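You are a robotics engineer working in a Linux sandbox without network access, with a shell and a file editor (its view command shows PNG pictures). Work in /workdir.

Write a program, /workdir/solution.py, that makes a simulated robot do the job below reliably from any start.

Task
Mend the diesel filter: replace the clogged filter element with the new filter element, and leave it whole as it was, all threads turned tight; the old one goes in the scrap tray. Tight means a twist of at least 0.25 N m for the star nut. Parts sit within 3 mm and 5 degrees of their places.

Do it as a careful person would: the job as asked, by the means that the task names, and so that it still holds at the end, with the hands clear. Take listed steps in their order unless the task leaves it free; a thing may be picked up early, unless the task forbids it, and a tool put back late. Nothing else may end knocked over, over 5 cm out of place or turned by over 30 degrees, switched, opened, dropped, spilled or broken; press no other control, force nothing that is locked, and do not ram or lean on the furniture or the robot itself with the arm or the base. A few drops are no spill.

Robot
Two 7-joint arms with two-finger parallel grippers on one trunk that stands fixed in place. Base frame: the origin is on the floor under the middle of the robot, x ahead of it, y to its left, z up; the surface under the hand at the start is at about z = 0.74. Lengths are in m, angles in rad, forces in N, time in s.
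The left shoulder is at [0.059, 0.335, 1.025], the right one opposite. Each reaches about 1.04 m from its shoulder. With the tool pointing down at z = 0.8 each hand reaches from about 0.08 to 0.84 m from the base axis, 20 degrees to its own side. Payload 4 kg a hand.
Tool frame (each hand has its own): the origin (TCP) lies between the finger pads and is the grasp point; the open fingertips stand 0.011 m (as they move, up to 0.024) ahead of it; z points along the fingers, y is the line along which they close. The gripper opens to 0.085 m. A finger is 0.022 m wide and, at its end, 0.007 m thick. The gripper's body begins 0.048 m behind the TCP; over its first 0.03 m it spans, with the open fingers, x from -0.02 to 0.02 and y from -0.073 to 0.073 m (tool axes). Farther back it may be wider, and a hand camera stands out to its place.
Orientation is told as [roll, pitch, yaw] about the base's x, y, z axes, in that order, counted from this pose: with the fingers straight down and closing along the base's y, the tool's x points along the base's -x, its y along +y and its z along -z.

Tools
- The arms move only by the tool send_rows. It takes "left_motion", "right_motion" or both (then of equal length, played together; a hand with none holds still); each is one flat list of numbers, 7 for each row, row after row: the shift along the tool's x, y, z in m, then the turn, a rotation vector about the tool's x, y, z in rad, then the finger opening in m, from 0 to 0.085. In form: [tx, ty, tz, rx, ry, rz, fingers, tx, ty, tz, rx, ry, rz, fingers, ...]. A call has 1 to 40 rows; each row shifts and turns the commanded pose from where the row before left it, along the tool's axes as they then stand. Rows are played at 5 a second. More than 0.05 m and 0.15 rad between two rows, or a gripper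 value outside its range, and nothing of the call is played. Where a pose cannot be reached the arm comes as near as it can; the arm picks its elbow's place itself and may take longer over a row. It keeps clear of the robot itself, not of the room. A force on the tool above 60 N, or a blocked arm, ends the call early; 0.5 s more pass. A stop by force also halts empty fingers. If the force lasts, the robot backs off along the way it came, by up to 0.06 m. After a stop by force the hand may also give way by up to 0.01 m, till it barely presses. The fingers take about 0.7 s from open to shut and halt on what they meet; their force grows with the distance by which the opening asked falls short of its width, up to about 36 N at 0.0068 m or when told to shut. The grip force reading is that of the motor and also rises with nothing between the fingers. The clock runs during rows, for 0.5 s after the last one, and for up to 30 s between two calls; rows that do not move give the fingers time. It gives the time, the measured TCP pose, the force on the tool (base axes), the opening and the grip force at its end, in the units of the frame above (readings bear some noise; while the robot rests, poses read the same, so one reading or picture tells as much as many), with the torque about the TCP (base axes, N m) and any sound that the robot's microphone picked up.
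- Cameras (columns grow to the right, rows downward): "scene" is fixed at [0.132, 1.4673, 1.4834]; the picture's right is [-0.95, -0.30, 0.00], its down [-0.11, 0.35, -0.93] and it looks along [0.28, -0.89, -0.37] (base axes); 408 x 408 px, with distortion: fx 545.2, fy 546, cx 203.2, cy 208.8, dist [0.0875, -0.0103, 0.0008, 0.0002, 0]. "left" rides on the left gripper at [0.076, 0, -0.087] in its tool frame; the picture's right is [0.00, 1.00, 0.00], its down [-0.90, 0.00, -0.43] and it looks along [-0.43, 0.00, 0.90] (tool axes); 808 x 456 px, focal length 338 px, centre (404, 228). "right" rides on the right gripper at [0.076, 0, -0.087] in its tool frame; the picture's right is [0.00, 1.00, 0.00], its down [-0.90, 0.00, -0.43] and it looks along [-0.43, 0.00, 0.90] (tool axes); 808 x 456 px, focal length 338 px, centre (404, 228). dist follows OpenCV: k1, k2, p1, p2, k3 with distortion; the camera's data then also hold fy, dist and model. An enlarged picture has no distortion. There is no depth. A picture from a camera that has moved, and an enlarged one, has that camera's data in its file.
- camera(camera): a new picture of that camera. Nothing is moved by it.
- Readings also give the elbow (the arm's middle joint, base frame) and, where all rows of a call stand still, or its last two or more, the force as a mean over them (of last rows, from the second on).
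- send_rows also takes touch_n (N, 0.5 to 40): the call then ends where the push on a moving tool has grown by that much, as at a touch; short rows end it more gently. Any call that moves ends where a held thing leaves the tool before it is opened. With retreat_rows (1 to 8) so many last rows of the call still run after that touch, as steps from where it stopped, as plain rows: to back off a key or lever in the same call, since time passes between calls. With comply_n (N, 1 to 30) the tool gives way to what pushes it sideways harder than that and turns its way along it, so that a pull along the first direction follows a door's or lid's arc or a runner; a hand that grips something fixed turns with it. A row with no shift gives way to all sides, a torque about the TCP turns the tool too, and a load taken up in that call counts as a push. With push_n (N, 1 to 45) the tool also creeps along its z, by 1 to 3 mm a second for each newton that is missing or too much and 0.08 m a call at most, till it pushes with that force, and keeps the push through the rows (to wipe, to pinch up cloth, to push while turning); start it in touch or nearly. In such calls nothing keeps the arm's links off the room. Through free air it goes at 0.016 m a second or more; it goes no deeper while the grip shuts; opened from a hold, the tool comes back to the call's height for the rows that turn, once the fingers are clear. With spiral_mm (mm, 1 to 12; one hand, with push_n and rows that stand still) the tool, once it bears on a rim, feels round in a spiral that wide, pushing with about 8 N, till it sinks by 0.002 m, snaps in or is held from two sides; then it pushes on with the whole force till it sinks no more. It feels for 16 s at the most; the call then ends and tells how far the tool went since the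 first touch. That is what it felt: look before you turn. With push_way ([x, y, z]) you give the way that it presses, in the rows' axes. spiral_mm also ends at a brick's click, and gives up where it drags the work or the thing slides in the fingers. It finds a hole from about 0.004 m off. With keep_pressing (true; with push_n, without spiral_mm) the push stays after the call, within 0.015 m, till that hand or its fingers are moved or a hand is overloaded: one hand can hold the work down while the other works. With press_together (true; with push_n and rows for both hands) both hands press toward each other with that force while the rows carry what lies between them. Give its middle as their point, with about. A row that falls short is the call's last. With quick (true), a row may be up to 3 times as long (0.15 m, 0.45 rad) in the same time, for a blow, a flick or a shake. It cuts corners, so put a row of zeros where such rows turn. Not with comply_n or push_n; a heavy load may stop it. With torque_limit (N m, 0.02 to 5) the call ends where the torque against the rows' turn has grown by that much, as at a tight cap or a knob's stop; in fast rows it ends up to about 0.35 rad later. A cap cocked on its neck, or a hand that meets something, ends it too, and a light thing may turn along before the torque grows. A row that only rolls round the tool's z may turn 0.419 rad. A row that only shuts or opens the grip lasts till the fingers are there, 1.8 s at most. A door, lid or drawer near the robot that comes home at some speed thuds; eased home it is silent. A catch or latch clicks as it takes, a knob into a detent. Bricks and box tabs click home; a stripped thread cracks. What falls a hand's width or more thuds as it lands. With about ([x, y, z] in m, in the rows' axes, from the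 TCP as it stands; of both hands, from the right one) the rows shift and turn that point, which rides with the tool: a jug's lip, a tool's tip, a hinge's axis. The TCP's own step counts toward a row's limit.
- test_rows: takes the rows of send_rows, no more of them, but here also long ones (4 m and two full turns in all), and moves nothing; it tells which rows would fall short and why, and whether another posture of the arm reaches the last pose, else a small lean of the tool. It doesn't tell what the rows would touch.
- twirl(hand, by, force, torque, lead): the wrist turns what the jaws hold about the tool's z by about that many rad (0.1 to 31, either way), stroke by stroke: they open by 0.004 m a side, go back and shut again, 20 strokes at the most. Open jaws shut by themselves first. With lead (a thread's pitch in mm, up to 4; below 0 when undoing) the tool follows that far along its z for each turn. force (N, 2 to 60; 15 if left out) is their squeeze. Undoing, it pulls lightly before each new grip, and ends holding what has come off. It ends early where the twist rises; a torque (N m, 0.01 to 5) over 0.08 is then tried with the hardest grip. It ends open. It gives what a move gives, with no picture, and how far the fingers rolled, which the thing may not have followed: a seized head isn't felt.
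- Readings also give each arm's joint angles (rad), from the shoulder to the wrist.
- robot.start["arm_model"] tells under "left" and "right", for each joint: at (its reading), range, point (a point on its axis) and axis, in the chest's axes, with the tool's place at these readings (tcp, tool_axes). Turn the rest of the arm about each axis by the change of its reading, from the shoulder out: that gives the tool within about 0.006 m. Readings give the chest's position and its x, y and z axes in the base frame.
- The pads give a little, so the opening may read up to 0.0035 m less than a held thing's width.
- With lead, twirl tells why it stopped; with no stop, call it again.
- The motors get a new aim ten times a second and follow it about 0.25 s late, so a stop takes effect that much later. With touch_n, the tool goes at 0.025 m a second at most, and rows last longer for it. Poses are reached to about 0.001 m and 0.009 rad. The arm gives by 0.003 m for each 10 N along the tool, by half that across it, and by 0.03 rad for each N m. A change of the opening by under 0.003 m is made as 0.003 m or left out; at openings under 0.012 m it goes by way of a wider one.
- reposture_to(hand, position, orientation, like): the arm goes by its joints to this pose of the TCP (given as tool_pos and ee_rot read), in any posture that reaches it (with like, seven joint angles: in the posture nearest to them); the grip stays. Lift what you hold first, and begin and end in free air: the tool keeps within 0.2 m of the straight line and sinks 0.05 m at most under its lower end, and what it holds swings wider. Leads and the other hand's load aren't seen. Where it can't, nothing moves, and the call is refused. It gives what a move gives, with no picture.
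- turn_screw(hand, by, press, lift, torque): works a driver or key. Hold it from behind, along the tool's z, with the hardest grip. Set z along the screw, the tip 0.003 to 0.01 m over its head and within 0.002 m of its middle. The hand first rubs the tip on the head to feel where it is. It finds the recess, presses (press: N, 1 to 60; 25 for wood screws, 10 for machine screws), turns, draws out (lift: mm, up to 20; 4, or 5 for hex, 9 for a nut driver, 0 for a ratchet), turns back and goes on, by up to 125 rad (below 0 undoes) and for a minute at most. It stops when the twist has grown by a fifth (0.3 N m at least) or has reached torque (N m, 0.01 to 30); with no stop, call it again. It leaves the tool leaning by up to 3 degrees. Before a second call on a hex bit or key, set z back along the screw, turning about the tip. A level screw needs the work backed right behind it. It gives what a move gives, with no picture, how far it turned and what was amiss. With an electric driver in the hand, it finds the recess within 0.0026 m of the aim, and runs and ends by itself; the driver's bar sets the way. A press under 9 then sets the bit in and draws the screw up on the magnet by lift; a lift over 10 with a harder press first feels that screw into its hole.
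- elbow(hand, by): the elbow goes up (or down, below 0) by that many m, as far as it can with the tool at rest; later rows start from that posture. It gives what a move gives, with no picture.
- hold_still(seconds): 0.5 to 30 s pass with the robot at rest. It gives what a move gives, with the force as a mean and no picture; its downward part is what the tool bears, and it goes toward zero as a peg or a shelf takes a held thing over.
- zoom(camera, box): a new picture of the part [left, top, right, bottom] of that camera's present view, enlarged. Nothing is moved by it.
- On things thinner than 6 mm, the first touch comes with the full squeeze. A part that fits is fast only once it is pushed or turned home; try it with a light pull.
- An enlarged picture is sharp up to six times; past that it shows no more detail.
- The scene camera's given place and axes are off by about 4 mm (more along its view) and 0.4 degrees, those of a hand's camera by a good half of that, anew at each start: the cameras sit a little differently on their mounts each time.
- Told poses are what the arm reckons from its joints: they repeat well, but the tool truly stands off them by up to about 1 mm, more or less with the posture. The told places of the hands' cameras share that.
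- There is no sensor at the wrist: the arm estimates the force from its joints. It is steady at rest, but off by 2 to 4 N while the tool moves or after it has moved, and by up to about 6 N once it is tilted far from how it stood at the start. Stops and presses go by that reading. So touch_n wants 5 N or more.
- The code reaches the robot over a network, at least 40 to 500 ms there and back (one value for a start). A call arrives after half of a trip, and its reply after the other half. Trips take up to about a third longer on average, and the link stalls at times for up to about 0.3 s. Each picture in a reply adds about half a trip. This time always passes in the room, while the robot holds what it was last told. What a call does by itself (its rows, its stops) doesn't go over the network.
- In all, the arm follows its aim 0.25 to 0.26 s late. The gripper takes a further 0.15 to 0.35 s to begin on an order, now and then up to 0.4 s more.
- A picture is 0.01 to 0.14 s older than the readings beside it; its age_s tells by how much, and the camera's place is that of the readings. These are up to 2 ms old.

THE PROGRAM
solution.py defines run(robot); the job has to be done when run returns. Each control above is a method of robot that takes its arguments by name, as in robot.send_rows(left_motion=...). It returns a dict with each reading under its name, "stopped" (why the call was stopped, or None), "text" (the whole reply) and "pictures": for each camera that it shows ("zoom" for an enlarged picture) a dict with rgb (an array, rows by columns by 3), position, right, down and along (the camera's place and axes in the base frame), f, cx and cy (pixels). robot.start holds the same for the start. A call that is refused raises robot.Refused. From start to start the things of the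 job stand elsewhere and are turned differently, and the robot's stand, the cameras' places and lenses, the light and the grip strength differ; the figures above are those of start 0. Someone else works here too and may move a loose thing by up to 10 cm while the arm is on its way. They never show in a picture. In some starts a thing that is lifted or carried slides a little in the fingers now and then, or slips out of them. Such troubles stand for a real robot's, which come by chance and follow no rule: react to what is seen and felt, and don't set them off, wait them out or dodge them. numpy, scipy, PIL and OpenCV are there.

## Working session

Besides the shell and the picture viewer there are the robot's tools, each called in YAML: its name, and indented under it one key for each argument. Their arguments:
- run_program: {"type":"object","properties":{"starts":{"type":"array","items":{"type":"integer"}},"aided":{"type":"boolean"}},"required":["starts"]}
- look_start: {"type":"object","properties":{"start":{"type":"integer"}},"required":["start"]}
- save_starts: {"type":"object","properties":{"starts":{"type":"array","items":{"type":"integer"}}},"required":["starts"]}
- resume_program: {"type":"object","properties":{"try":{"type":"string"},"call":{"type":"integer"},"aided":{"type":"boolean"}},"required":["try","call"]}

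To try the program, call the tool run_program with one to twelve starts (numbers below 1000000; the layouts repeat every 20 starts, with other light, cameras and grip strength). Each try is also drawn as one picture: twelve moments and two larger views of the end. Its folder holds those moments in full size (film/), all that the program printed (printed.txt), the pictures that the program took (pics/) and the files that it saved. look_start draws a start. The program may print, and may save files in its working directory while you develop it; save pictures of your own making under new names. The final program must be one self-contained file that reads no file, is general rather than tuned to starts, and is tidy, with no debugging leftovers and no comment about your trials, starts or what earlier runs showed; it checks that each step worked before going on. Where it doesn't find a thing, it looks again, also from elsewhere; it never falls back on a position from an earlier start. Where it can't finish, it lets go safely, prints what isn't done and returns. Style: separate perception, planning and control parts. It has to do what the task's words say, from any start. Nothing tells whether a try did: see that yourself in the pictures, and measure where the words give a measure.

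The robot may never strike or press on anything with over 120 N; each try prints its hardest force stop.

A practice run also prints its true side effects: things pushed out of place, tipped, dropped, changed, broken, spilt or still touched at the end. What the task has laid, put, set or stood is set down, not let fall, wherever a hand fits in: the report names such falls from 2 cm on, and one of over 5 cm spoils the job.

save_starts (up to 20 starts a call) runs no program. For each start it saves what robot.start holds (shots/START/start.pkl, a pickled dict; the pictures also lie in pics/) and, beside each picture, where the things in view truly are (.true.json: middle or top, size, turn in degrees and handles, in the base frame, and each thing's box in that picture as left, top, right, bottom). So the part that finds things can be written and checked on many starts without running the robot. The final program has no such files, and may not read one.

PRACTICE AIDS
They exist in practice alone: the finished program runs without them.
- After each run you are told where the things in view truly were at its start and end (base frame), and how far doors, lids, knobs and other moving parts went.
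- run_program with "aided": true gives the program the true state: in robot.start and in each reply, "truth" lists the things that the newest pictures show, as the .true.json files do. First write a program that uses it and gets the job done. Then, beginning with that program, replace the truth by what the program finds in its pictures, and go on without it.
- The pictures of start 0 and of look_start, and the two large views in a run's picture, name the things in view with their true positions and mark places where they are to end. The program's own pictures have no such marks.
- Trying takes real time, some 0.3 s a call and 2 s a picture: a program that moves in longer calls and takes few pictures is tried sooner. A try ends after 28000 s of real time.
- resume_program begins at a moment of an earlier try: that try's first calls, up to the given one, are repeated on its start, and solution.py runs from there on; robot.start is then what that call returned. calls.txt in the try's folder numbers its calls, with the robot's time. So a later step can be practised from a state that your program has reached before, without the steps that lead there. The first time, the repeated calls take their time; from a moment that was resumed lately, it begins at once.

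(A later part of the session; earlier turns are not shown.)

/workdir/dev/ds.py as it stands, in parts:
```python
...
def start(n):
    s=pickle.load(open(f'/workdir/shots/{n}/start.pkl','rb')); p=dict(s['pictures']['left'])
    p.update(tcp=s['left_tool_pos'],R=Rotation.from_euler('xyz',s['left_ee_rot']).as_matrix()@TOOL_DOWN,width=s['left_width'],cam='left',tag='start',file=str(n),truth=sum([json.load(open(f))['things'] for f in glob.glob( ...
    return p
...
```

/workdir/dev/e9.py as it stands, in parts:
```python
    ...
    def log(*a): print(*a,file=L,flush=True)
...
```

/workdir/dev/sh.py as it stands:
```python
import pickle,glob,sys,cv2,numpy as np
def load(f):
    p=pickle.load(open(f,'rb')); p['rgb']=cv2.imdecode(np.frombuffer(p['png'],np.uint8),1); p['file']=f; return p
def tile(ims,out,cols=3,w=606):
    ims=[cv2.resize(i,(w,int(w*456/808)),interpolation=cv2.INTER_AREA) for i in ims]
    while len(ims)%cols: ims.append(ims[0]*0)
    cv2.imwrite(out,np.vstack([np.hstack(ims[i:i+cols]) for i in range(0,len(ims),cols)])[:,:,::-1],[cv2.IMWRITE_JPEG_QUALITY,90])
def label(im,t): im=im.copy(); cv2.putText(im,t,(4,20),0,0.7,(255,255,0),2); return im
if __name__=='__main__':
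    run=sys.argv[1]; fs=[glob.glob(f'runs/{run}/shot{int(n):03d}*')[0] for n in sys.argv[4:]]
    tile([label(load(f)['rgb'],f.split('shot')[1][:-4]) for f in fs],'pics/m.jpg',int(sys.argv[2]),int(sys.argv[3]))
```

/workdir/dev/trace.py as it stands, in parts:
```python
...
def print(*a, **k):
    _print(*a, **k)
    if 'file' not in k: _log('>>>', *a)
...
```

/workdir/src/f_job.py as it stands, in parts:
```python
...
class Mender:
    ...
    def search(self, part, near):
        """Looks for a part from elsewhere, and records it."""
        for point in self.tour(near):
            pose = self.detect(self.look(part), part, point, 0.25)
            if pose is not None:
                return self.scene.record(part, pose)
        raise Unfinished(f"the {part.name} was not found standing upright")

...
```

```bash
cd /workdir
grep -E "^   0\.[3-6]" runs/019_start1/log.txt | awk '{k=$1" "$2; v=($5=="every")?"ok":(($0~/body/)?"B":"j" gensub(/.*joint ([0-9]) at.*/,"\\1",1)); a[k]=a[k] (($4==-1.15)?" | ":" ") v} END{for(k in a) print k, a[k]}' 2>/dev/null | sort || true; python3 - <<'EOF'
import re,collections
d=collections.defaultdict(str)
for l in open('/workdir/runs/019_start1/log.txt'):
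    m=re.match(r'   (0\.\d+) (-0\.\d) (\S+) (\S+) (.*)',l)
    if not m: continue
    t=m[5]; v='ok' if t.startswith('every') else 'B ' if 'body' in t else 'j'+(re.search(r'joint (\d) at',t) or [0,'?'])[1]
    d[m[1],m[2]]+=(' | ' if m[4]=='-1.15' else ' ')+v
print('turns -2.4 -1.57 -.8 0 .8 1.57 2.4 ; tilts -1.15 -.8 +.8')
for k,v in d.items(): print(k,v)
import pickle; s=pickle.load(open('/workdir/shots/0/start.pkl','rb')); print(s['arm_model']['left'])
EOF
```

```text
0.38 -0.3  | ok ok ok | ok ok ok | ok ok ok | j4 j4 ok | j7 ok ok | ok ok ok | ok ok ok
0.38 -0.9  | ok ok ok | ok ok ok | ok ok ok | j4 j4 ok | B ok ok | ok ok ok | ok ok ok
0.46 -0.3  | j6 ok ok | ok ok ok | ok ok ok | j4 ok ok | ok ok ok | ok ok ok | ok ok ok
0.46 -0.9  | ok ok ok | ok ok ok | ok ok ok | j4 ok ok | ok ok ok | ok ok ok | ok ok ok
0.54 -0.3  | j6 ok ok | ok ok ok | ok ok ok | ok ok j6 | ok ok ok | ok ok ok | j6 ok ok
0.54 -0.9  | j6 ok ok | ok ok ok | ok ok ok | ok ok j6 | ok ok ok | ok ok ok | j6 ok ok
0.62 -0.3  | j6 j6 ok | ok ok ok | ok ok j6 | ok ok j6 | ok ok j6 | ok ok ok | j6 j6 ok
0.62 -0.9  | j6 j6 ok | ok ok ok | ok ok j6 | ok ok j6 | ok ok j6 | ok ok ok | j6 j6 ok
turns -2.4 -1.57 -.8 0 .8 1.57 2.4 ; tilts -1.15 -.8 +.8
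('0.38', '-0.9')  | ok ok ok | ok ok ok | ok ok ok | j4 j4 ok | B  ok ok | ok ok ok | ok ok ok
('0.38', '-0.3')  | ok ok ok | ok ok ok | ok ok ok | j4 j4 ok | j7 ok ok | ok ok ok | ok ok ok
('0.46', '-0.9')  | ok ok ok | ok ok ok | ok ok ok | j4 ok ok | ok ok ok | ok ok ok | ok ok ok
('0.46', '-0.3')  | j6 ok ok | ok ok ok | ok ok ok | j4 ok ok | ok ok ok | ok ok ok | ok ok ok
('0.54', '-0.9')  | j6 ok ok | ok ok ok | ok ok ok | ok ok j6 | ok ok ok | ok ok ok | j6 ok ok
('0.54', '-0.3')  | j6 ok ok | ok ok ok | ok ok ok | ok ok j6 | ok ok ok | ok ok ok | j6 ok ok
('0.62', '-0.9')  | j6 j6 ok | ok ok ok | ok ok j6 | ok ok j6 | ok ok j6 | ok ok ok | j6 j6 ok
('0.62', '-0.3')  | j6 j6 ok | ok ok ok | ok ok j6 | ok ok j6 | ok ok j6 | ok ok ok | j6 j6 ok
{'at': [-0.17209, 0.2707, -0.41556, 1.42244, 0.10769, 1.46974, 2.90056], 'range': [[-3.05433, 3.05433], [-2.19911, 2.19911], [-3.05433, 3.05433], [0.03491, 2.53073], [-3.05433, 3.05433], [-2.04204, 2.04204], [-3.05433, 3.05433]], 'point': [[0.06, 0.33, -0.1284], [0.0591, 0.3353, 0.0], [0.1134, 0.3512, 0.2027], [0.1674, 0.3547, 0.4061], [0.3673, 0.2991, 0.3861], [0.4697, 0.2738, 0.3755], [0.4698, 0.2734, 0.2081]], 'axis': [[0.0, 0.0, -1.0], [-0.1713, 0.9852, 0.0], [0.2634, 0.0458, 0.9636], [0.2265, 0.968, -0.1079], [0.9664, -0.2372, -0.0995], [0.2383, 0.9712, -0.0009], [0.0011, -0.0012, -1.0]], 'slides': [False, False, False, False, False, False, False], 'tcp': [0.47, 0.2732, 0.066], 'tool_axes': [[-1.0, -0.0004, -0.0011], [-0.0004, 1.0, -0.0012], [0.0011, -0.0012, -1.0]]}
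```

```bash
cd /workdir; cat dev/lib.py; python3 - <<'EOF'
import sys; sys.path.insert(0,'dev')
from sh import *
for r in ('014_start18','015_start18','016_start18','017_start18'):
    T={}
    for f in sorted(glob.glob(f'runs/{r}/shot*.pkl'))[7:]:
        for t in load(f)['truth'] or []: T[t['name']]=t
    for n,t in T.items():
        if n in('filter dome','star nut','pressure plate','new filter element','filter spring'): print(r[:3],{k:v for k,v in t.items() if k not in('box','handles')})
EOF
```

```text
import sys,glob,pickle,cv2,numpy as np
sys.path.insert(0,'/workdir/dev')
from sh import load
def use(g,*names):
    for n in names: exec(compile(open(glob.glob(f'/workdir/src/{n}_*.py')[0]).read(),n,'exec'),g)
def T(p,n):
    for t in p['truth'] or []:
        if t['name']==n: return t
def get(run,n): return load(glob.glob(f'/workdir/runs/{run}/shot{n:03d}*')[0])
def grid(ims,cols,out='/workdir/pics/m.jpg',w=None):
    ims=[i if w is None else cv2.resize(i,(w,int(w*i.shape[0]/i.shape[1])),interpolation=cv2.INTER_AREA) for i in ims]
    while len(ims)%cols: ims.append(ims[0]*0)
    cv2.imwrite(out,np.vstack([np.hstack(ims[i:i+cols]) for i in range(0,len(ims),cols)])[:,:,::-1],[1,90])
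014 {'name': 'new filter element', 'centre': [0.593, 0.371, 0.78], 'size': [0.056, 0.056, 0.08], 'yaw': -148.0, 'tilt': 90, 'foot_top_z': [0.741, 0.819]}
014 {'name': 'filter dome', 'centre': [0.187, 0.142, 0.76], 'size': [0.082, 0.082, 0.085], 'yaw': -70.0, 'tilt': 39, 'foot_top_z': [0.693, 0.827]}
014 {'name': 'star nut', 'centre': [0.577, 0.199, 0.764], 'size': [0.04, 0.042, 0.025], 'yaw': -58.0, 'tilt': 180, 'foot_top_z': [0.752, 0.777]}
014 {'name': 'pressure plate', 'centre': [0.429, -0.082, 0.746], 'size': [0.048, 0.048, 0.013], 'yaw': -119.0, 'tilt': 0, 'foot_top_z': [0.74, 0.753]}
014 {'name': 'filter spring', 'centre': [0.429, -0.081, 0.757], 'size': [0.023, 0.023, 0.026], 'yaw': -119.0, 'tilt': 0, 'foot_top_z': [0.744, 0.77]}
015 {'name': 'new filter element', 'centre': [0.534, 0.124, 0.804], 'size': [0.056, 0.056, 0.08], 'yaw': 159.0, 'tilt': 0, 'foot_top_z': [0.764, 0.844]}
015 {'name': 'pressure plate', 'centre': [0.46, 0.067, 0.746], 'size': [0.048, 0.048, 0.013], 'yaw': -145.0, 'tilt': 180, 'foot_top_z': [0.74, 0.753]}
015 {'name': 'filter spring', 'centre': [0.165, -0.058, 0.057], 'size': [0.023, 0.023, 0.026], 'yaw': -140.0, 'tilt': 90, 'foot_top_z': [0.043, 0.071]}
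015 {'name': 'filter dome', 'centre': [0.327, 0.253, 0.777], 'size': [0.082, 0.082, 0.085], 'yaw': -168.0, 'tilt': 97, 'foot_top_z': [0.716, 0.837]}
015 {'name': 'star nut', 'centre': [0.479, 0.117, 0.759], 'size': [0.04, 0.042, 0.025], 'yaw': -32.0, 'tilt': 159, 'foot_top_z': [0.738, 0.781]}
016 {'name': 'new filter element', 'centre': [0.52, 0.251, 0.78], 'size': [0.056, 0.056, 0.08], 'yaw': 2.0, 'tilt': 90, 'foot_top_z': [0.741, 0.82]}
016 {'name': 'pressure plate', 'centre': [0.448, 0.031, 0.746], 'size': [0.048, 0.048, 0.013], 'yaw': -17.0, 'tilt': 180, 'foot_top_z': [0.74, 0.753]}
016 {'name': 'filter spring', 'centre': [0.287, 0.066, 0.752], 'size': [0.023, 0.023, 0.026], 'yaw': 3.0, 'tilt': 90, 'foot_top_z': [0.735, 0.768]}
016 {'name': 'filter dome', 'centre': [0.64, 0.353, 0.789], 'size': [0.082, 0.082, 0.085], 'yaw': 149.0, 'tilt': 97, 'foot_top_z': [0.726, 0.851]}
016 {'name': 'star nut', 'centre': [0.515, 0.187, 0.767], 'size': [0.04, 0.042, 0.025], 'yaw': -144.0, 'tilt': 52, 'foot_top_z': [0.737, 0.797]}
017 {'name': 'new filter element', 'centre': [0.431, 0.074, 0.78], 'size': [0.056, 0.056, 0.08], 'yaw': -114.0, 'tilt': 0, 'foot_top_z': [0.74, 0.82]}
017 {'name': 'pressure plate', 'centre': [0.463, 0.004, 0.746], 'size': [0.048, 0.048, 0.013], 'yaw': -132.0, 'tilt': 0, 'foot_top_z': [0.74, 0.753]}
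017 {'name': 'filter spring', 'centre': [0.433, 0.032, 0.751], 'size': [0.023, 0.023, 0.026], 'yaw': 110.0, 'tilt': 90, 'foot_top_z': [0.737, 0.765]}
017 {'name': 'filter dome', 'centre': [0.8, 0.212, 0.785], 'size': [0.082, 0.082, 0.085], 'yaw': -92.0, 'tilt': 89, 'foot_top_z': [0.728, 0.843]}
017 {'name': 'star nut', 'centre': [0.414, 0.218, 0.752], 'size': [0.04, 0.042, 0.025], 'yaw': -170.0, 'tilt': 180, 'foot_top_z': [0.74, 0.765]}
```

```bash
cd /workdir; python3 - <<'EOF'
import sys; sys.path.insert(0,'dev')
from sh import *
def crop(r,n,cx,cy,h):
    im=load(glob.glob(f'runs/{r}_start18/shot{n:03d}*')[0])['rgb']; s=im.shape[1]/480; cx,cy,h=int(cx*s),int(cy*s),int(h*s)
    im=np.pad(im,((200,200),(200,200),(0,0)))
    return cv2.resize(im[cy+200-h:cy+200+h,cx+200-h:cx+200+h],(400,400),interpolation=cv2.INTER_CUBIC)
ims=[crop('016',23,242,178,40),crop('017',17,190,182,40),crop('017',21,244,158,40),crop('014',17,238,35,45),crop('017',21,217,103,45),crop('016',19,243,168,45),crop('016',15,320,85,50),crop('016',21,215,180,100)]
cv2.imwrite('pics/m.jpg',np.vstack([np.hstack(ims[:4]),np.hstack(ims[4:])])[:,:,::-1])
EOF
```

```text
(no output)
```

View /workdir/pics/m.jpg

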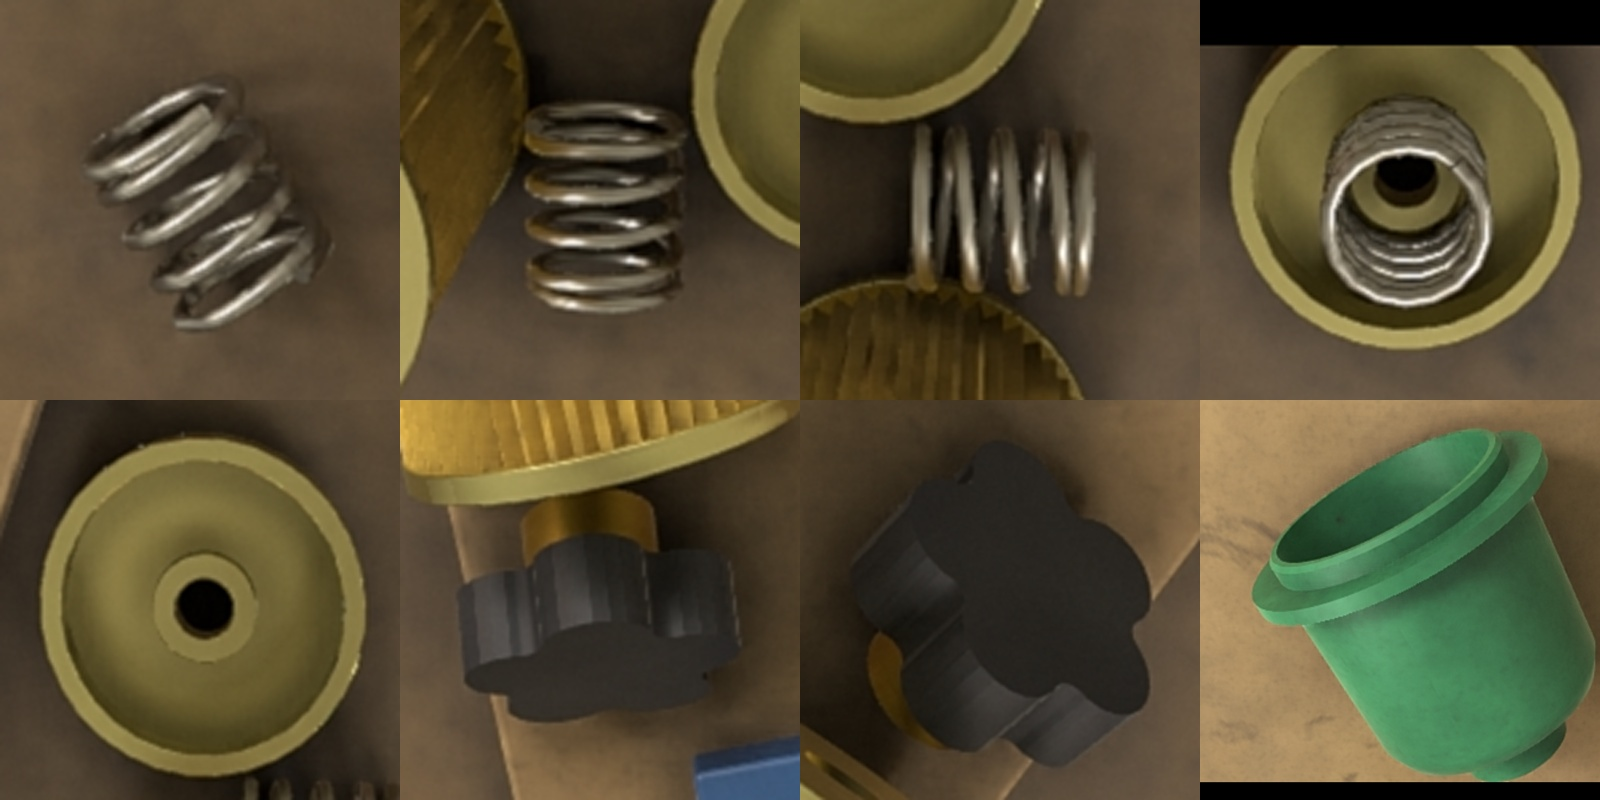

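```bash
cd /workdir && ls && wc -l src/* && cat dev/build.sh && cat src/a_geometry.py src/b_models.py
```

```text
__pycache__
data
dev
pics
runs
shots
solution.py
src
start0
tab.py
   97 src/a_geometry.py
  164 src/b_models.py
  336 src/c_perception.py
  215 src/d_planning.py
  146 src/e_control.py
  528 src/f_job.py
 1486 total
#!/bin/bash
# build.sh [dev] [out]: concatenates src/*.py (and the tracing tail) into solution.py
cd /workdir; out=${2:-solution.py}
cat src/[a-f]_*.py > $out
[ "$1" = dev ] && cat dev/trace.py >> $out
python3 -m py_compile $out && wc -l $out
"""Mend the diesel filter: fit the new element and put the clogged one in the scrap tray.

The left arm does the work, guided by its hand camera; the right arm stands aside.
Sections: geometry, part models, perception, planning, control, the job.
Lengths are in metres and angles in radians, unless a name says otherwise.
"""
from dataclasses import dataclass, replace
from functools import cache
from itertools import chain

import cv2
import numpy as np
from scipy.optimize import least_squares
from scipy.spatial.transform import Rotation

# ======================================================================================
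# Geometry
# ======================================================================================

MM = 0.001
TURN = 2 * np.pi
UP = np.array([0.0, 0.0, 1.0])
TOOL_DOWN = np.diag([-1.0, 1.0, -1.0])


def rotation(vector):
    return Rotation.from_rotvec(vector).as_matrix()


def rotation_vector(matrix):
    return Rotation.from_matrix(matrix).as_rotvec()


def unit(vectors):
    return vectors / np.maximum(np.linalg.norm(vectors, axis=-1, keepdims=True), 1e-12)


def at_height(point, z):
    return np.array([point[0], point[1], z])


def flat_distance(a, b):
    return float(np.hypot(a[0] - b[0], a[1] - b[1]))


def nearest_angle(angle, near, period=TURN):
    """The angle that equals `angle` up to whole periods and lies closest to `near`."""
    return angle + period * np.round((near - angle) / period)


class Pose:
    """A place `p` and axes `R`."""

    def __init__(self, p, R=np.eye(3)):
        self.p = np.array(p, float)
        self.R = np.array(R, float)

    @staticmethod
    def upright(p, yaw=0.0):
        return Pose(p, rotation(yaw * UP))

    @staticmethod
    def of_tool(p, yaw, tilt=0.0):
        """Fingers down, then leaned by `tilt` towards the heading `yaw`."""
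        return Pose(p, rotation(yaw * UP) @ rotation([0, -tilt, 0]) @ TOOL_DOWN)

    @property
    def yaw(self):
        return float(np.arctan2(-self.R[0, 1], self.R[1, 1]))

    @property
    def lean(self):
        return float(np.arccos(np.clip(abs(self.R[2, 2]), 0, 1)))

    def to_world(self, points):
        return np.asarray(points) @ self.R.T + self.p

    def to_local(self, points):
        return (np.asarray(points) - self.p) @ self.R

    def inverse(self):
        return Pose(-self.p @ self.R, self.R.T)

    def __matmul__(self, other):
        return Pose(self.to_world(other.p), self.R @ other.R)

    def shifted(self, shift):
        return Pose(self.p + shift, self.R)

    def at_height(self, z):
        return Pose(at_height(self.p, z), self.R)

    def nudged(self, change):
        """Shifted by change[:3] and turned in place by the rotation vector change[3:]."""
        return Pose(self.p + change[:3], rotation(change[3:]) @ self.R)


# ======================================================================================
# Part models. Figures are in millimetres, from the middle of the part's foot.
# ======================================================================================

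def edge_loop(x, y, z, seen="top"):
    """Rows of (point, tangent, facing) along a closed, counter-clockwise outline.

    A sample shows when its facing points to the eye: from above ("top"), where the wall
    of the outline is in sight ("near") or where it is not ("far").
    """
    points = np.column_stack([x, y, np.full(len(x), z)]) * MM
    tangents = unit(np.roll(points, -1, 0) - np.roll(points, 1, 0))
    outward = np.cross(tangents, UP)
    facing = {"top": 0 * outward + UP, "near": outward, "far": -outward}[seen]
    return np.hstack([points, tangents, facing])


def ring(radius, z, seen="top"):
    angles = np.linspace(0, TURN, int(np.clip(2.5 * radius, 24, 80)), endpoint=False)
    return edge_loop(radius * np.cos(angles), radius * np.sin(angles), z, seen)


def star(z, seen="top"):
    angles = np.linspace(0, TURN, 100, endpoint=False)
    radius = sum(c * np.cos(5 * k * angles) for k, c in enumerate(STAR))
    return edge_loop(radius * np.cos(angles), radius * np.sin(angles), z, seen)


def rectangle(half_x, half_y, z, seen="top"):
    run = np.linspace(-0.88, 0.88, 24)
    one = np.ones_like(run)
    loop = edge_loop(half_x * np.r_[one, -run, -one, run], half_y * np.r_[run, one, -run, -one], z, seen)
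    return loop.reshape(4, -1, 9)[:, 1:-1].reshape(-1, 9)


def wall(*profile):
    """A grid of points and normals on the round wall with this rising (radius, z) profile."""
    profile = np.array(profile, float) * MM
    run = np.r_[0, np.cumsum(np.linalg.norm(np.diff(profile, axis=0), axis=1))]
    steps = np.linspace(0, run[-1], max(3, int(run[-1] / (2.5 * MM))))
    radius, z = (np.interp(steps, run, column) for column in profile.T)
    angles = np.linspace(0, TURN, 73)[:, None]
    cos, sin = np.cos(angles), np.sin(angles)
    dr, dz = np.gradient(radius), np.gradient(z)
    return (np.stack([radius * cos, radius * sin, z + 0 * cos], -1),
            unit(np.stack([dz * cos, dz * sin, -dr + 0 * cos], -1)))


def patch(radii, z):
    """Points on a part's surface at which its colour is read."""
    return np.vstack([ring(radius, z)[::3, :3] for radius in radii])


class Shape:
    """What a camera sees of a part: edges, round walls, and the solid that hides things."""

    def __init__(self, loops, walls=(), solid=((0, 0), (0, 1))):
        self.loops = np.vstack(loops)
        self.walls = list(walls)
        radius, z = np.array(solid, float).T * MM
        self.levels = np.arange(z[0], z[-1] + 0.1 * MM, MM)
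        self.radii = np.interp(self.levels, z, radius)

    def under(self, other, height, with_edges):
        """This shape with another standing in it on the same axis, `height` up."""
        lift = height * UP
        loops = [self.loops, other.loops + np.r_[lift, np.zeros(6)]] if with_edges else [self.loops]
        levels = np.arange(self.levels[0], max(self.levels[-1], other.levels[-1] + height) + 0.1 * MM, MM)
        radii = np.maximum(np.interp(levels, self.levels, self.radii, 0, 0),
                           np.interp(levels - height, other.levels, other.radii, 0, 0))
        return Shape(loops, self.walls + [(grid + lift, normals) for grid, normals in other.walls],
                     np.column_stack([radii, levels]) / MM)

    def edges(self, eye):
        """Points and tangents of the edges that face `eye`, all in the part's frame."""
        loops = self.loops[np.sum(self.loops[:, 6:] * (eye - self.loops[:, :3]), 1) > 0]
        points, tangents = [loops[:, :3]], [loops[:, 3:6]]
        for grid, normals in self.walls:
            facing = np.sum(normals * (eye - grid), -1)
            for a, b in ((np.s_[:-1], np.s_[1:]), (np.s_[:, :-1], np.s_[:, 1:])):
                turns = facing[a] * facing[b] < 0
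                share = (facing[a][turns] / (facing[a] - facing[b])[turns])[:, None]
                point = grid[a][turns] * (1 - share) + grid[b][turns] * share
                normal = normals[a][turns] * (1 - share) + normals[b][turns] * share
                points.append(point)
                tangents.append(unit(np.cross(normal, eye - point)))
        return np.vstack(points), np.vstack(tangents)

    def hides(self, points, eye, margin):
        """Which points the solid, grown by `margin`, hides from `eye` (in the part's frame)."""
        rays = eye - points
        share = (self.levels - points[:, 2:]) / np.where(abs(rays[:, 2:]) < MM, MM, rays[:, 2:])
        off_axis = np.hypot(points[:, :1] + share * rays[:, :1], points[:, 1:2] + share * rays[:, 1:2])
        between = (share * np.linalg.norm(rays, axis=1, keepdims=True) > MM) & (share < 1)
        return np.any(between & (off_axis < self.radii + margin), 1)


@dataclass(eq=False, repr=False)
class Part:
    """A thing of the job: its shape, where and what its colour is, and how it is gripped."""
    name: str
    shape: Shape
    patch: np.ndarray
    colour: str
    height: float
    radius: float
    period: float = 0.0         # yaw after which it looks the same; 0 for round parts
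    seat: float = 0.0           # its foot above the filter's foot when it is in place
    grip_height: float = 0.0    # the TCP above its foot
    grip_width: float = 0.0
    mouth: float = 0.0          # the stud's tip above its foot when the tip meets its hole
    least_support: float = 0.48     # share of its visible edges that a picture has to confirm
    least_visible: float = 0.4      # share of its edges that has to be in sight


STAR = (18.63, 2.68, -0.56, 0.13)
DOME_WALL = [(33.7, 12)] + [(16 + 17.7 * np.cos(a), 56.7 + 19.7 * np.sin(a)) for a in np.linspace(0, np.pi / 2, 12)]
CARTRIDGE = Shape([ring(28, 80), ring(4.3, 80), ring(27.6, 0, "near")], [wall((27.5, 6), (27.5, 74))],
                  [(27.3, 0), (27.3, 79)])

BOARD = Part("board", Shape([rectangle(160, 400, 12)]), rectangle(120, 340, 12)[:, :3], "wood",
             12 * MM, 430 * MM, period=TURN / 2)
TRAY = Part("scrap tray", Shape([rectangle(64, 74, 2, "near"), rectangle(65, 75, 29, "far")]),
            rectangle(56, 66, 24)[::3, :3], "red", 30 * MM, 95 * MM, period=TURN / 2, least_visible=0.3)
BOWL = Part("filter bowl",
            Shape([rectangle(59.8, 85, 0, "near"), rectangle(60, 85, 10.7, "far"), ring(35.5, 75), ring(38.3, 75),
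                   ring(41, 75, "far"), ring(3, 165)],
                  solid=[(38, 12), (38, 64), (41, 66), (41, 74), (4, 74.1), (4, 164)]),
            rectangle(54, 79, 11)[::2, :3], "blue", 165 * MM, 100 * MM, period=TURN / 2, least_visible=0.2)
OLD_ELEMENT = Part("clogged element", CARTRIDGE, patch((12, 22), 80), "dark", 80 * MM, 28 * MM,
                   seat=26 * MM, grip_height=77 * MM, grip_width=56 * MM)
NEW_ELEMENT = Part("new element", CARTRIDGE, patch((12, 22), 80), "brass", 80 * MM, 28 * MM,
                   seat=26 * MM, grip_height=85 * MM, grip_width=56 * MM)
PLATE = Part("pressure plate",
             Shape([ring(24, 13), ring(20.9, 13), ring(23.5, 2, "near")],
                   solid=[(23, 0), (23, 12), (12, 12.1), (12, 30)]),
             patch((22.5,), 13), "brass", 30 * MM, 24 * MM,
             seat=106 * MM, grip_height=23 * MM, grip_width=47 * MM, least_support=0.58)
DOME = Part("dome",
            Shape([ring(41, 8.3, "near"), ring(41, 10.2, "far"), ring(15.3, 85), ring(4.3, 85)], [wall(*DOME_WALL)],
                  [(33, 0), (33, 8), (41, 8.3), (41, 10.2), *DOME_WALL, (15.3, 84.5)]),
            patch((25,), 73), "green", 85 * MM, 41 * MM,
            seat=69 * MM, grip_height=98 * MM, grip_width=31.5 * MM, mouth=72 * MM, least_visible=0.3)
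NUT = Part("star nut", Shape([star(25)], solid=[(8, 0), (8, 12), (21, 12.1), (21, 24)]),
           patch((5, 12), 25), "dark", 25 * MM, 22 * MM,
           period=TURN / 5, seat=154 * MM, grip_height=30 * MM, grip_width=39.6 * MM, least_visible=0.6)

BOWL_POSTS = [(np.array([x, y, 0]) * MM, radius * MM, top * MM) for side in (1, -1)     # base plate and unions
              for x, y, radius, top in ((30, side * 55, 38, 12), (-30, side * 55, 38, 12), (0, side * 60, 22, 50))]
SPRING_COIL = ring(10.3, 29)[:, :3]     # the spring's top coil, from the foot of the plate that carries it
NUT_PITCH = 1.25 * MM
NUT_TRAVEL = 7.5 * MM                   # from its seat to the thread's start
NUT_OFF_CENTRE = 1.3 * MM               # held by one lobe against two, its axis lies this far off the TCP
TRAY_FLOOR = 4 * MM


def assembly(mounted):
    """The bowl with these parts in place, as one part. The nut's turn is left open."""
    shape = BOWL.shape
    for part in mounted:
        shape = shape.under(part.shape, part.seat, with_edges=part is not NUT)
    return replace(BOWL, shape=shape, height=max([BOWL.height] + [part.seat + part.height for part in mounted]))
```

```bash
cd /workdir && cat src/c_perception.py
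```

```text
# ======================================================================================
# Perception
# ======================================================================================

@dataclass
class Body:
    """A shape at a pose; `slack` is how far a fit may shift and turn it (0 holds it fixed)."""
    shape: Shape
    pose: Pose
    slack: tuple = (0,) * 6


class View:
    """A picture and its camera. For a hand camera, `tool` and `opening` place the fingers,
    and `mount` is the camera's shift and turn from its told place, in the tool's axes."""

    def __init__(self, picture, tool=None, opening=0.0, mount=np.zeros(6)):
        self.rgb = cv2.GaussianBlur(picture["rgb"].astype(np.float32), (0, 0), 0.8)
        self.told = Pose(picture["position"], np.column_stack([picture[k] for k in ("right", "down", "along")]))
        self.focal = picture["f"]
        self.centre = np.array([picture["cx"], picture["cy"]])
        self.tool = tool
        self.set_mount(mount)
        self.clear = np.zeros(self.rgb.shape[:2], np.uint8)
        self.clear[3:-3, 3:-3] = 1
        if tool is not None:
            for corners in finger_blocks(opening):
                outline = cv2.convexHull(self.project(tool.to_world(corners)).astype(np.int32))
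                cv2.fillConvexPoly(self.clear, outline, 0)

    def camera_with(self, mount):
        if self.tool is None:
            return self.told
        return self.told.nudged((np.reshape(mount, (2, 3)) @ self.tool.R.T).ravel())

    def set_mount(self, mount):
        self.mount = np.array(mount)
        self.camera = self.camera_with(mount)

    def project(self, points, camera=None):
        local = (camera or self.camera).to_local(points)
        return local[..., :2] / np.maximum(local[..., 2:], 0.01) * self.focal + self.centre

    def pixel_size(self, point):
        return float(np.linalg.norm(point - self.camera.p)) / self.focal

    def shows(self, pixels):
        return sample(self.clear, pixels, cv2.INTER_NEAREST) > 0

    def normals(self, points, tangents):
        along = unit(self.project(points + 0.1 * MM * tangents) - self.project(points))
        return np.stack([-along[..., 1], along[..., 0]], -1)

    def nearest_edges(self, pixels, normals, reach):
        """Offset along each normal to the likeliest edge within `reach` pixels, and its contrast."""
        steps = np.arange(-np.ceil(reach) - 1.5, np.ceil(reach) + 1.6, 0.5)
        colours = sample(self.rgb, pixels[:, None] + steps[:, None] * normals[:, None])
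        contrast = np.linalg.norm(colours[:, 2:] - colours[:, :-2], axis=2) / (colours[:, 1:-1].mean(2) + 40)
        before, middle, after = contrast[:, :-2], contrast[:, 1:-1], contrast[:, 2:]
        steps = steps[2:-2]
        merit = (middle >= before) * (middle > after) * middle / (middle + 0.1) * np.exp(-(steps / reach) ** 2)
        best = np.arange(len(pixels)), merit.argmax(1)
        bend = np.minimum(before[best] - 2 * middle[best] + after[best], -1e-6)
        offsets = steps[best[1]] + np.clip(0.25 * (before[best] - after[best]) / bend, -0.5, 0.5)
        return offsets, middle[best] * (merit[best] > 0)

    def edge_directions(self, blur):
        """Per pixel, the doubled angle of the edge normal as a vector, long for clear edges."""
        smooth = cv2.GaussianBlur(self.rgb, (0, 0), max(0.4, 0.4 * blur))
        dx, dy = (cv2.Sobel(smooth, -1, *order) / (8 * (smooth.mean(2, keepdims=True) + 40))
                  for order in ((1, 0), (0, 1)))
        doubled = np.dstack([(dx * dx - dy * dy).sum(2), (2 * dx * dy).sum(2)])
        doubled /= np.linalg.norm(doubled, axis=2, keepdims=True) + 0.06 ** 2
        return cv2.GaussianBlur(doubled * self.clear[..., None], (0, 0), 0.7 * blur)


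def sample(image, pixels, how=cv2.INTER_LINEAR):
    """The image's values at any array of (column, row) places; 0 outside."""
    places = np.asarray(pixels, np.float32).reshape(-1, 2)
    padded = np.pad(places, ((0, 512 - len(places) % 512), (0, 0))).reshape(-1, 512, 2)
    values = cv2.remap(image, padded, None, how).reshape(-1, *image.shape[2:])
    return values[:len(places)].reshape(np.shape(pixels)[:-1] + image.shape[2:])


def finger_blocks(opening):
    """Corners, in the tool's frame, of the blocks that enclose the fingers and their links."""
    pad = opening / 2 / MM
    tip = 8 + 13 * np.sqrt(max(0.0, 1 - (opening / 0.086) ** 2))
    sections = np.array([(tip + 1, 12, pad - 1, pad + 9), (tip - 12, 13, pad - 1, pad + 16),
                         (tip - 36, 14, pad - 1, pad + 20), (tip - 38, 21, pad - 6, pad + 25),
                         (-55, 22, 0, 75)])
    for side in (1, -1):
        for pair in zip(sections, sections[1:]):
            yield MM * np.array([(x, side * y, z) for z, half, *span in pair for x in (-half, half) for y in span])


def in_sight(points, view, screens):
    """Which points the picture shows, with these bodies in the way."""
    seen = view.shows(view.project(points))
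    for screen in screens:
        seen &= ~screen.shape.hides(screen.pose.to_local(points), screen.pose.to_local(view.camera.p), 1.5 * MM)
    return seen


def facing_edges(body, view):
    """The body's edge points and tangents that it doesn't itself hide, in the base frame."""
    eye = body.pose.to_local(view.camera.p)
    points, tangents = body.shape.edges(eye)
    free = ~body.shape.hides(points, eye, -0.5 * MM)
    return body.pose.to_world(points[free]), tangents[free] @ body.pose.R.T


def facing_patch(part, pose, view):
    """The points for reading the part's colour that it doesn't itself hide, in the base frame."""
    return pose.to_world(part.patch[~part.shape.hides(part.patch, pose.to_local(view.camera.p), -3 * MM)])


def match_edges(body, view, screens, reach):
    """Pairs the body's visible edge points with edges of the picture up to `reach` away."""
    points, tangents = facing_edges(body, view)
    seen = in_sight(points, view, screens)
    points, normals = points[seen], view.normals(points[seen], tangents[seen])
    pixels = view.project(points)
    offsets, contrast = view.nearest_edges(pixels, normals, max(2.0, reach / view.pixel_size(body.pose.p)))
    return body.pose.to_local(points), normals, np.sum(pixels * normals, 1) + offsets, offsets, contrast


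def fit(bodies, views, screens=(), reaches=(2 * MM, MM, 0.6 * MM), mount_slack=(0,) * 6):
    """Moves the bodies, and the camera's mount if it has slack, onto the pictures' edges."""
    starts = [body.pose for body in bodies]
    mount = views[0].mount
    slack = np.array([body.slack for body in bodies] + [mount_slack], float)

    def changes(scaled):
        change = np.zeros_like(slack)
        change[slack > 0] = scaled * slack[slack > 0]
        return change

    def misfit(scaled):
        change = changes(scaled)
        errors = []
        for index, view, (points, normals, found, _, contrast) in matches:
            pixels = view.project(starts[index].nudged(change[index]).to_world(points),
                                  view.camera_with(mount + change[-1]))
            error = np.sum(pixels * normals, 1) - found
            errors.append(np.sign(error) * np.sqrt(np.log1p((error / softness) ** 2)) * contrast / (contrast + 0.1))
        return np.concatenate(errors + [scaled])

    scaled = np.zeros(np.count_nonzero(slack))
    for reach in reaches:
        softness = max(0.7, 0.4 * reach / views[0].pixel_size(starts[0].p))
        matches = [(index, view, match_edges(body, view, [*screens, *bodies[:index], *bodies[index + 1:]], reach))
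                   for index, body in enumerate(bodies) for view in views]
        scaled = least_squares(misfit, scaled, x_scale="jac", ftol=1e-4, max_nfev=15).x
        change = changes(scaled)
        for body, start, step in zip(bodies, starts, change):
            body.pose = start.nudged(step)
        for view in views:
            view.set_mount(mount + change[-1])


def support(body, view, screens=()):
    """The share of the body's visible edge that the picture confirms, and the share visible."""
    _, _, _, offsets, contrast = match_edges(body, view, screens, MM)
    close = abs(offsets) < max(1.0, 0.35 * MM / view.pixel_size(body.pose.p))
    confirmed = np.sum(close * np.clip(contrast / 0.06 - 0.5, 0, 1))
    return confirmed / max(len(offsets), 20), len(offsets) / max(len(facing_edges(body, view)[0]), 1)


class Palette:
    """Tells the colours of the job apart by their tint against that of the wooden board."""

    RANGES = {"wood": (-0.08, 0.25, -0.25, 0.3), "brass": (-0.35, -0.06, -0.6, -0.03),
              "dark": (-0.3, -0.08, 0.14, 0.45), "green": (-2, -0.35, -0.4, 0.3),
              "blue": (-2, -0.3, 0.45, 2), "red": (0.4, 3, -0.2, 0.6)}

    def __init__(self):
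        self.wood = np.array([0.2, -0.37])

    @staticmethod
    def tint(colours):
        return np.log((colours[..., ::2] + 4) / (colours[..., 1:2] + 4))

    def adapt(self, view, board):
        pixels = view.project(board.to_world(BOARD.patch))
        self.wood = np.median(self.tint(sample(view.rgb, pixels[view.shows(pixels)])), 0)

    def mask(self, colour, view):
        """Where the picture has this colour. Brass also counts where it glares."""
        red, blue = np.moveaxis(self.tint(view.rgb) - self.wood, -1, 0)
        low_red, high_red, low_blue, high_blue = self.RANGES[colour]
        within = (low_red < red) & (red < high_red) & (low_blue < blue) & (blue < high_blue)
        glare = view.rgb[..., :2].min(-1) > min(235, 1.7 * np.median(view.rgb[..., 1]))
        return np.float32(within | glare if colour == "brass" else within & ~glare) * view.clear


class Finder:
    """Finds parts in one picture, in which the bodies `screens` may hide them."""

    def __init__(self, view, palette, screens=()):
        self.view, self.screens = view, list(screens)
        self.mask = cache(lambda colour: palette.mask(colour, view))
        self.directions = cache(view.edge_directions)

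    def locate(self, part, guess, radius, spread=0.0, lean=0.0):
        """The part's pose within `radius` and `spread` (of yaw) of the guess, or None."""
        spread = min(spread, part.period / 2)
        found = []
        for pose in self._candidates(part, guess, radius, spread, 4 if radius > 20 * MM else 1):
            body = Body(part.shape, pose, (10 * MM, 10 * MM, 3 * MM, lean, lean, 0.2 if part.period else 0))
            fit([body], [self.view], self.screens)
            found.append(body.pose)
        return self.best(part, found)

    def best(self, part, poses):
        """Of these poses (or None), the one that the picture confirms best; None if it confirms none."""
        merits = [(self.merit(part, pose), pose) for pose in poses if pose is not None]
        merit, pose = max(merits, key=lambda entry: entry[0], default=(0, None))
        return pose if merit > 0 else None

    def merit(self, part, pose):
        """How well the picture confirms the part at this pose; 0 where it doesn't."""
        confirmed, visible = support(Body(part.shape, pose), self.view, self.screens)
        points = facing_patch(part, pose, self.view)
        points = points[in_sight(points, self.view, self.screens)]
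        coloured = np.sum(sample(self.mask(part.colour), self.view.project(points))) / max(len(points), 3)
        sure = confirmed > part.least_support and visible > part.least_visible and coloured > 0.45
        return confirmed * np.sqrt(visible) * sure

    def _candidates(self, part, guess, radius, spread, count):
        """The best poses of a grid search by colour and edge direction, narrowed step by step."""
        pixel = self.view.pixel_size(guess.p)
        step = max(min(radius / 20, part.radius / 8), min(1.5 * pixel, radius / 4))
        run = np.arange(-round(radius / step), round(radius / step) + 1) * step
        x, y = np.meshgrid(run, run)
        cells = guess.p + np.dstack([x, y, 0 * x])[np.hypot(x, y) <= radius + step / 2]
        turns = min(7, int(np.ceil(spread * part.radius / max(step, 2 * MM))))
        axes = [rotation(yaw * UP) @ guess.R for yaw in np.linspace(-spread, spread, 2 * turns + 1)]
        directions = self.directions(max(round(step / pixel), 1))
        scores = np.array([self._scores(part, Pose(guess.p, R), cells, directions) for R in axes])
        for _ in range(count):
            turn, cell = np.unravel_index(scores.argmax(), scores.shape)
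            if scores[turn, cell] <= 0:
                return
            pose = Pose(cells[cell], axes[turn])
            scores[max(turn - 2, 0):turn + 3, np.linalg.norm(cells - pose.p, axis=1) < max(3 * step, 10 * MM)] = 0
            if step > 1.6 * pixel:
                yield from self._candidates(part, pose, 3 * step, 1.2 * spread / max(turns, 1), 1)
            else:
                yield pose

    def _scores(self, part, pose, cells, directions):
        view, shifts = self.view, (cells - pose.p)[:, None]
        patch_points = facing_patch(part, pose, view)[::1 + len(part.patch) // 24] + shifts
        colour = sample(self.mask(part.colour), view.project(patch_points)).mean(1)
        likely = colour > min(0.4, 0.6 * colour.max())
        points, tangents = facing_edges(Body(part.shape, pose), view)
        stride = 1 + len(points) // 100
        points = points[::stride] + shifts[likely]
        x, y = np.moveaxis(view.normals(points, tangents[::stride]), -1, 0)
        found = sample(directions, view.project(points))
        scores = np.zeros(len(cells))
        scores[likely] = np.mean(found[..., 0] * (x * x - y * y) + found[..., 1] * 2 * x * y, 1) + 0.15 * colour[likely]
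        return scores

    def locate_held(self, part, guess, closing_axis):
        """The pose of a part in the fingers, which may have swung about their closing axis."""
        middle = part.grip_height * UP
        for swing in (0, 0.1, -0.1, 0.2, -0.2, 0.35, -0.35):
            axes = rotation(swing * closing_axis) @ guess.R
            pose = self.locate(part, Pose(guess.to_world(middle) - axes @ middle, axes), 8 * MM, 0.3, lean=0.1)
            if pose is None:
                continue
            if np.linalg.norm(pose.R[:, 2] - guess.R[:, 2]) * part.height < 0.8 * MM:
                unswung = rotation(np.cross(pose.R[:, 2], guess.R[:, 2])) @ pose.R
                return self.locate(part, Pose(pose.p, unswung), 2 * MM) or pose
            return pose
        return None

    def share(self, colour, points):
        """For each row of points: how many of them show, and how many show this colour (as shares)."""
        seen = in_sight(points.reshape(-1, 3), self.view, self.screens).reshape(points.shape[:-1])
        return seen.mean(-1), np.mean(seen * sample(self.mask(colour), self.view.project(points)), -1)


class Eye:
    """The hand camera of an arm."""

    def __init__(self, robot, arm):
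        self.robot, self.arm = robot, arm
        self.palette = Palette()
        self.mount = np.zeros(6)
        self.first = View(robot.start["pictures"][arm.side], arm.pose, arm.width)
        self.in_tool = arm.pose.inverse() @ self.first.told

    def look(self, screens=(), close_on=None):
        """A Finder for a new picture: the whole one, or one enlarged on the body `close_on`."""
        box = self._box_round(close_on) if close_on else None
        if box:
            picture = self.robot.zoom(camera=self.arm.side, box=box)["pictures"]["zoom"]
        else:
            picture = self.robot.camera(camera=self.arm.side)["pictures"][self.arm.side]
        return Finder(View(picture, self.arm.pose, self.arm.width, self.mount), self.palette, screens)

    def _box_round(self, body):
        size = np.array(self.first.rgb.shape[1::-1])
        pixels = self.first.project(body.pose.to_world(body.shape.loops[:, :3]), self.arm.pose @ self.in_tool)
        low, high = np.clip(pixels.min(0) - 25, 0, size), np.clip(pixels.max(0) + 25, 0, size)
        share = max(np.max((high - low) / size), 0.45)
        if share > 0.9:
            return None
        corner = np.clip((low + high - share * size) / 2, 0, (1 - share) * size)
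        return [int(value) for value in (*corner, *(corner + share * size))]

    def calibrate(self, sightings, mounted, foot_height):
        """Sets the camera's mount from (finder, filter pose) pairs taken with the wrist turned
        differently, and gives the filter's pose. Only the true mount lets them all agree."""
        views = [finder.view for finder, _ in sightings]
        middle = at_height(np.mean([pose.p for _, pose in sightings], 0), foot_height)
        shift = np.mean([(middle - pose.p) @ finder.view.tool.R for finder, pose in sightings], 0)
        for view in views:
            view.set_mount(np.r_[shift, 0, 0, 0])
        mount_slack = (3 * MM,) * 3 + (0.004,) * 3
        standing = (5 * MM, 5 * MM, 0.2 * MM, 0, 0, 0.1)
        bodies = [Body(assembly(mounted).shape, Pose(middle, sightings[0][1].R), standing)]
        fit(bodies, views, reaches=np.array([4, 2.5, 1.5, 1]) * MM, mount_slack=mount_slack)
        nut = Finder(views[-1], self.palette).locate(NUT, bodies[0].pose.shifted(NUT.seat * UP), 6 * MM, TURN)
        if nut is not None:
            bodies = [Body(assembly(mounted[:-1]).shape, bodies[0].pose, standing),
                      Body(NUT.shape, Pose(at_height(nut.p, foot_height + NUT.seat), nut.R), standing)]
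            fit(bodies, views, mount_slack=mount_slack)
        self.mount = views[0].mount
        self.first.set_mount(self.mount)
        return bodies[0].pose
```

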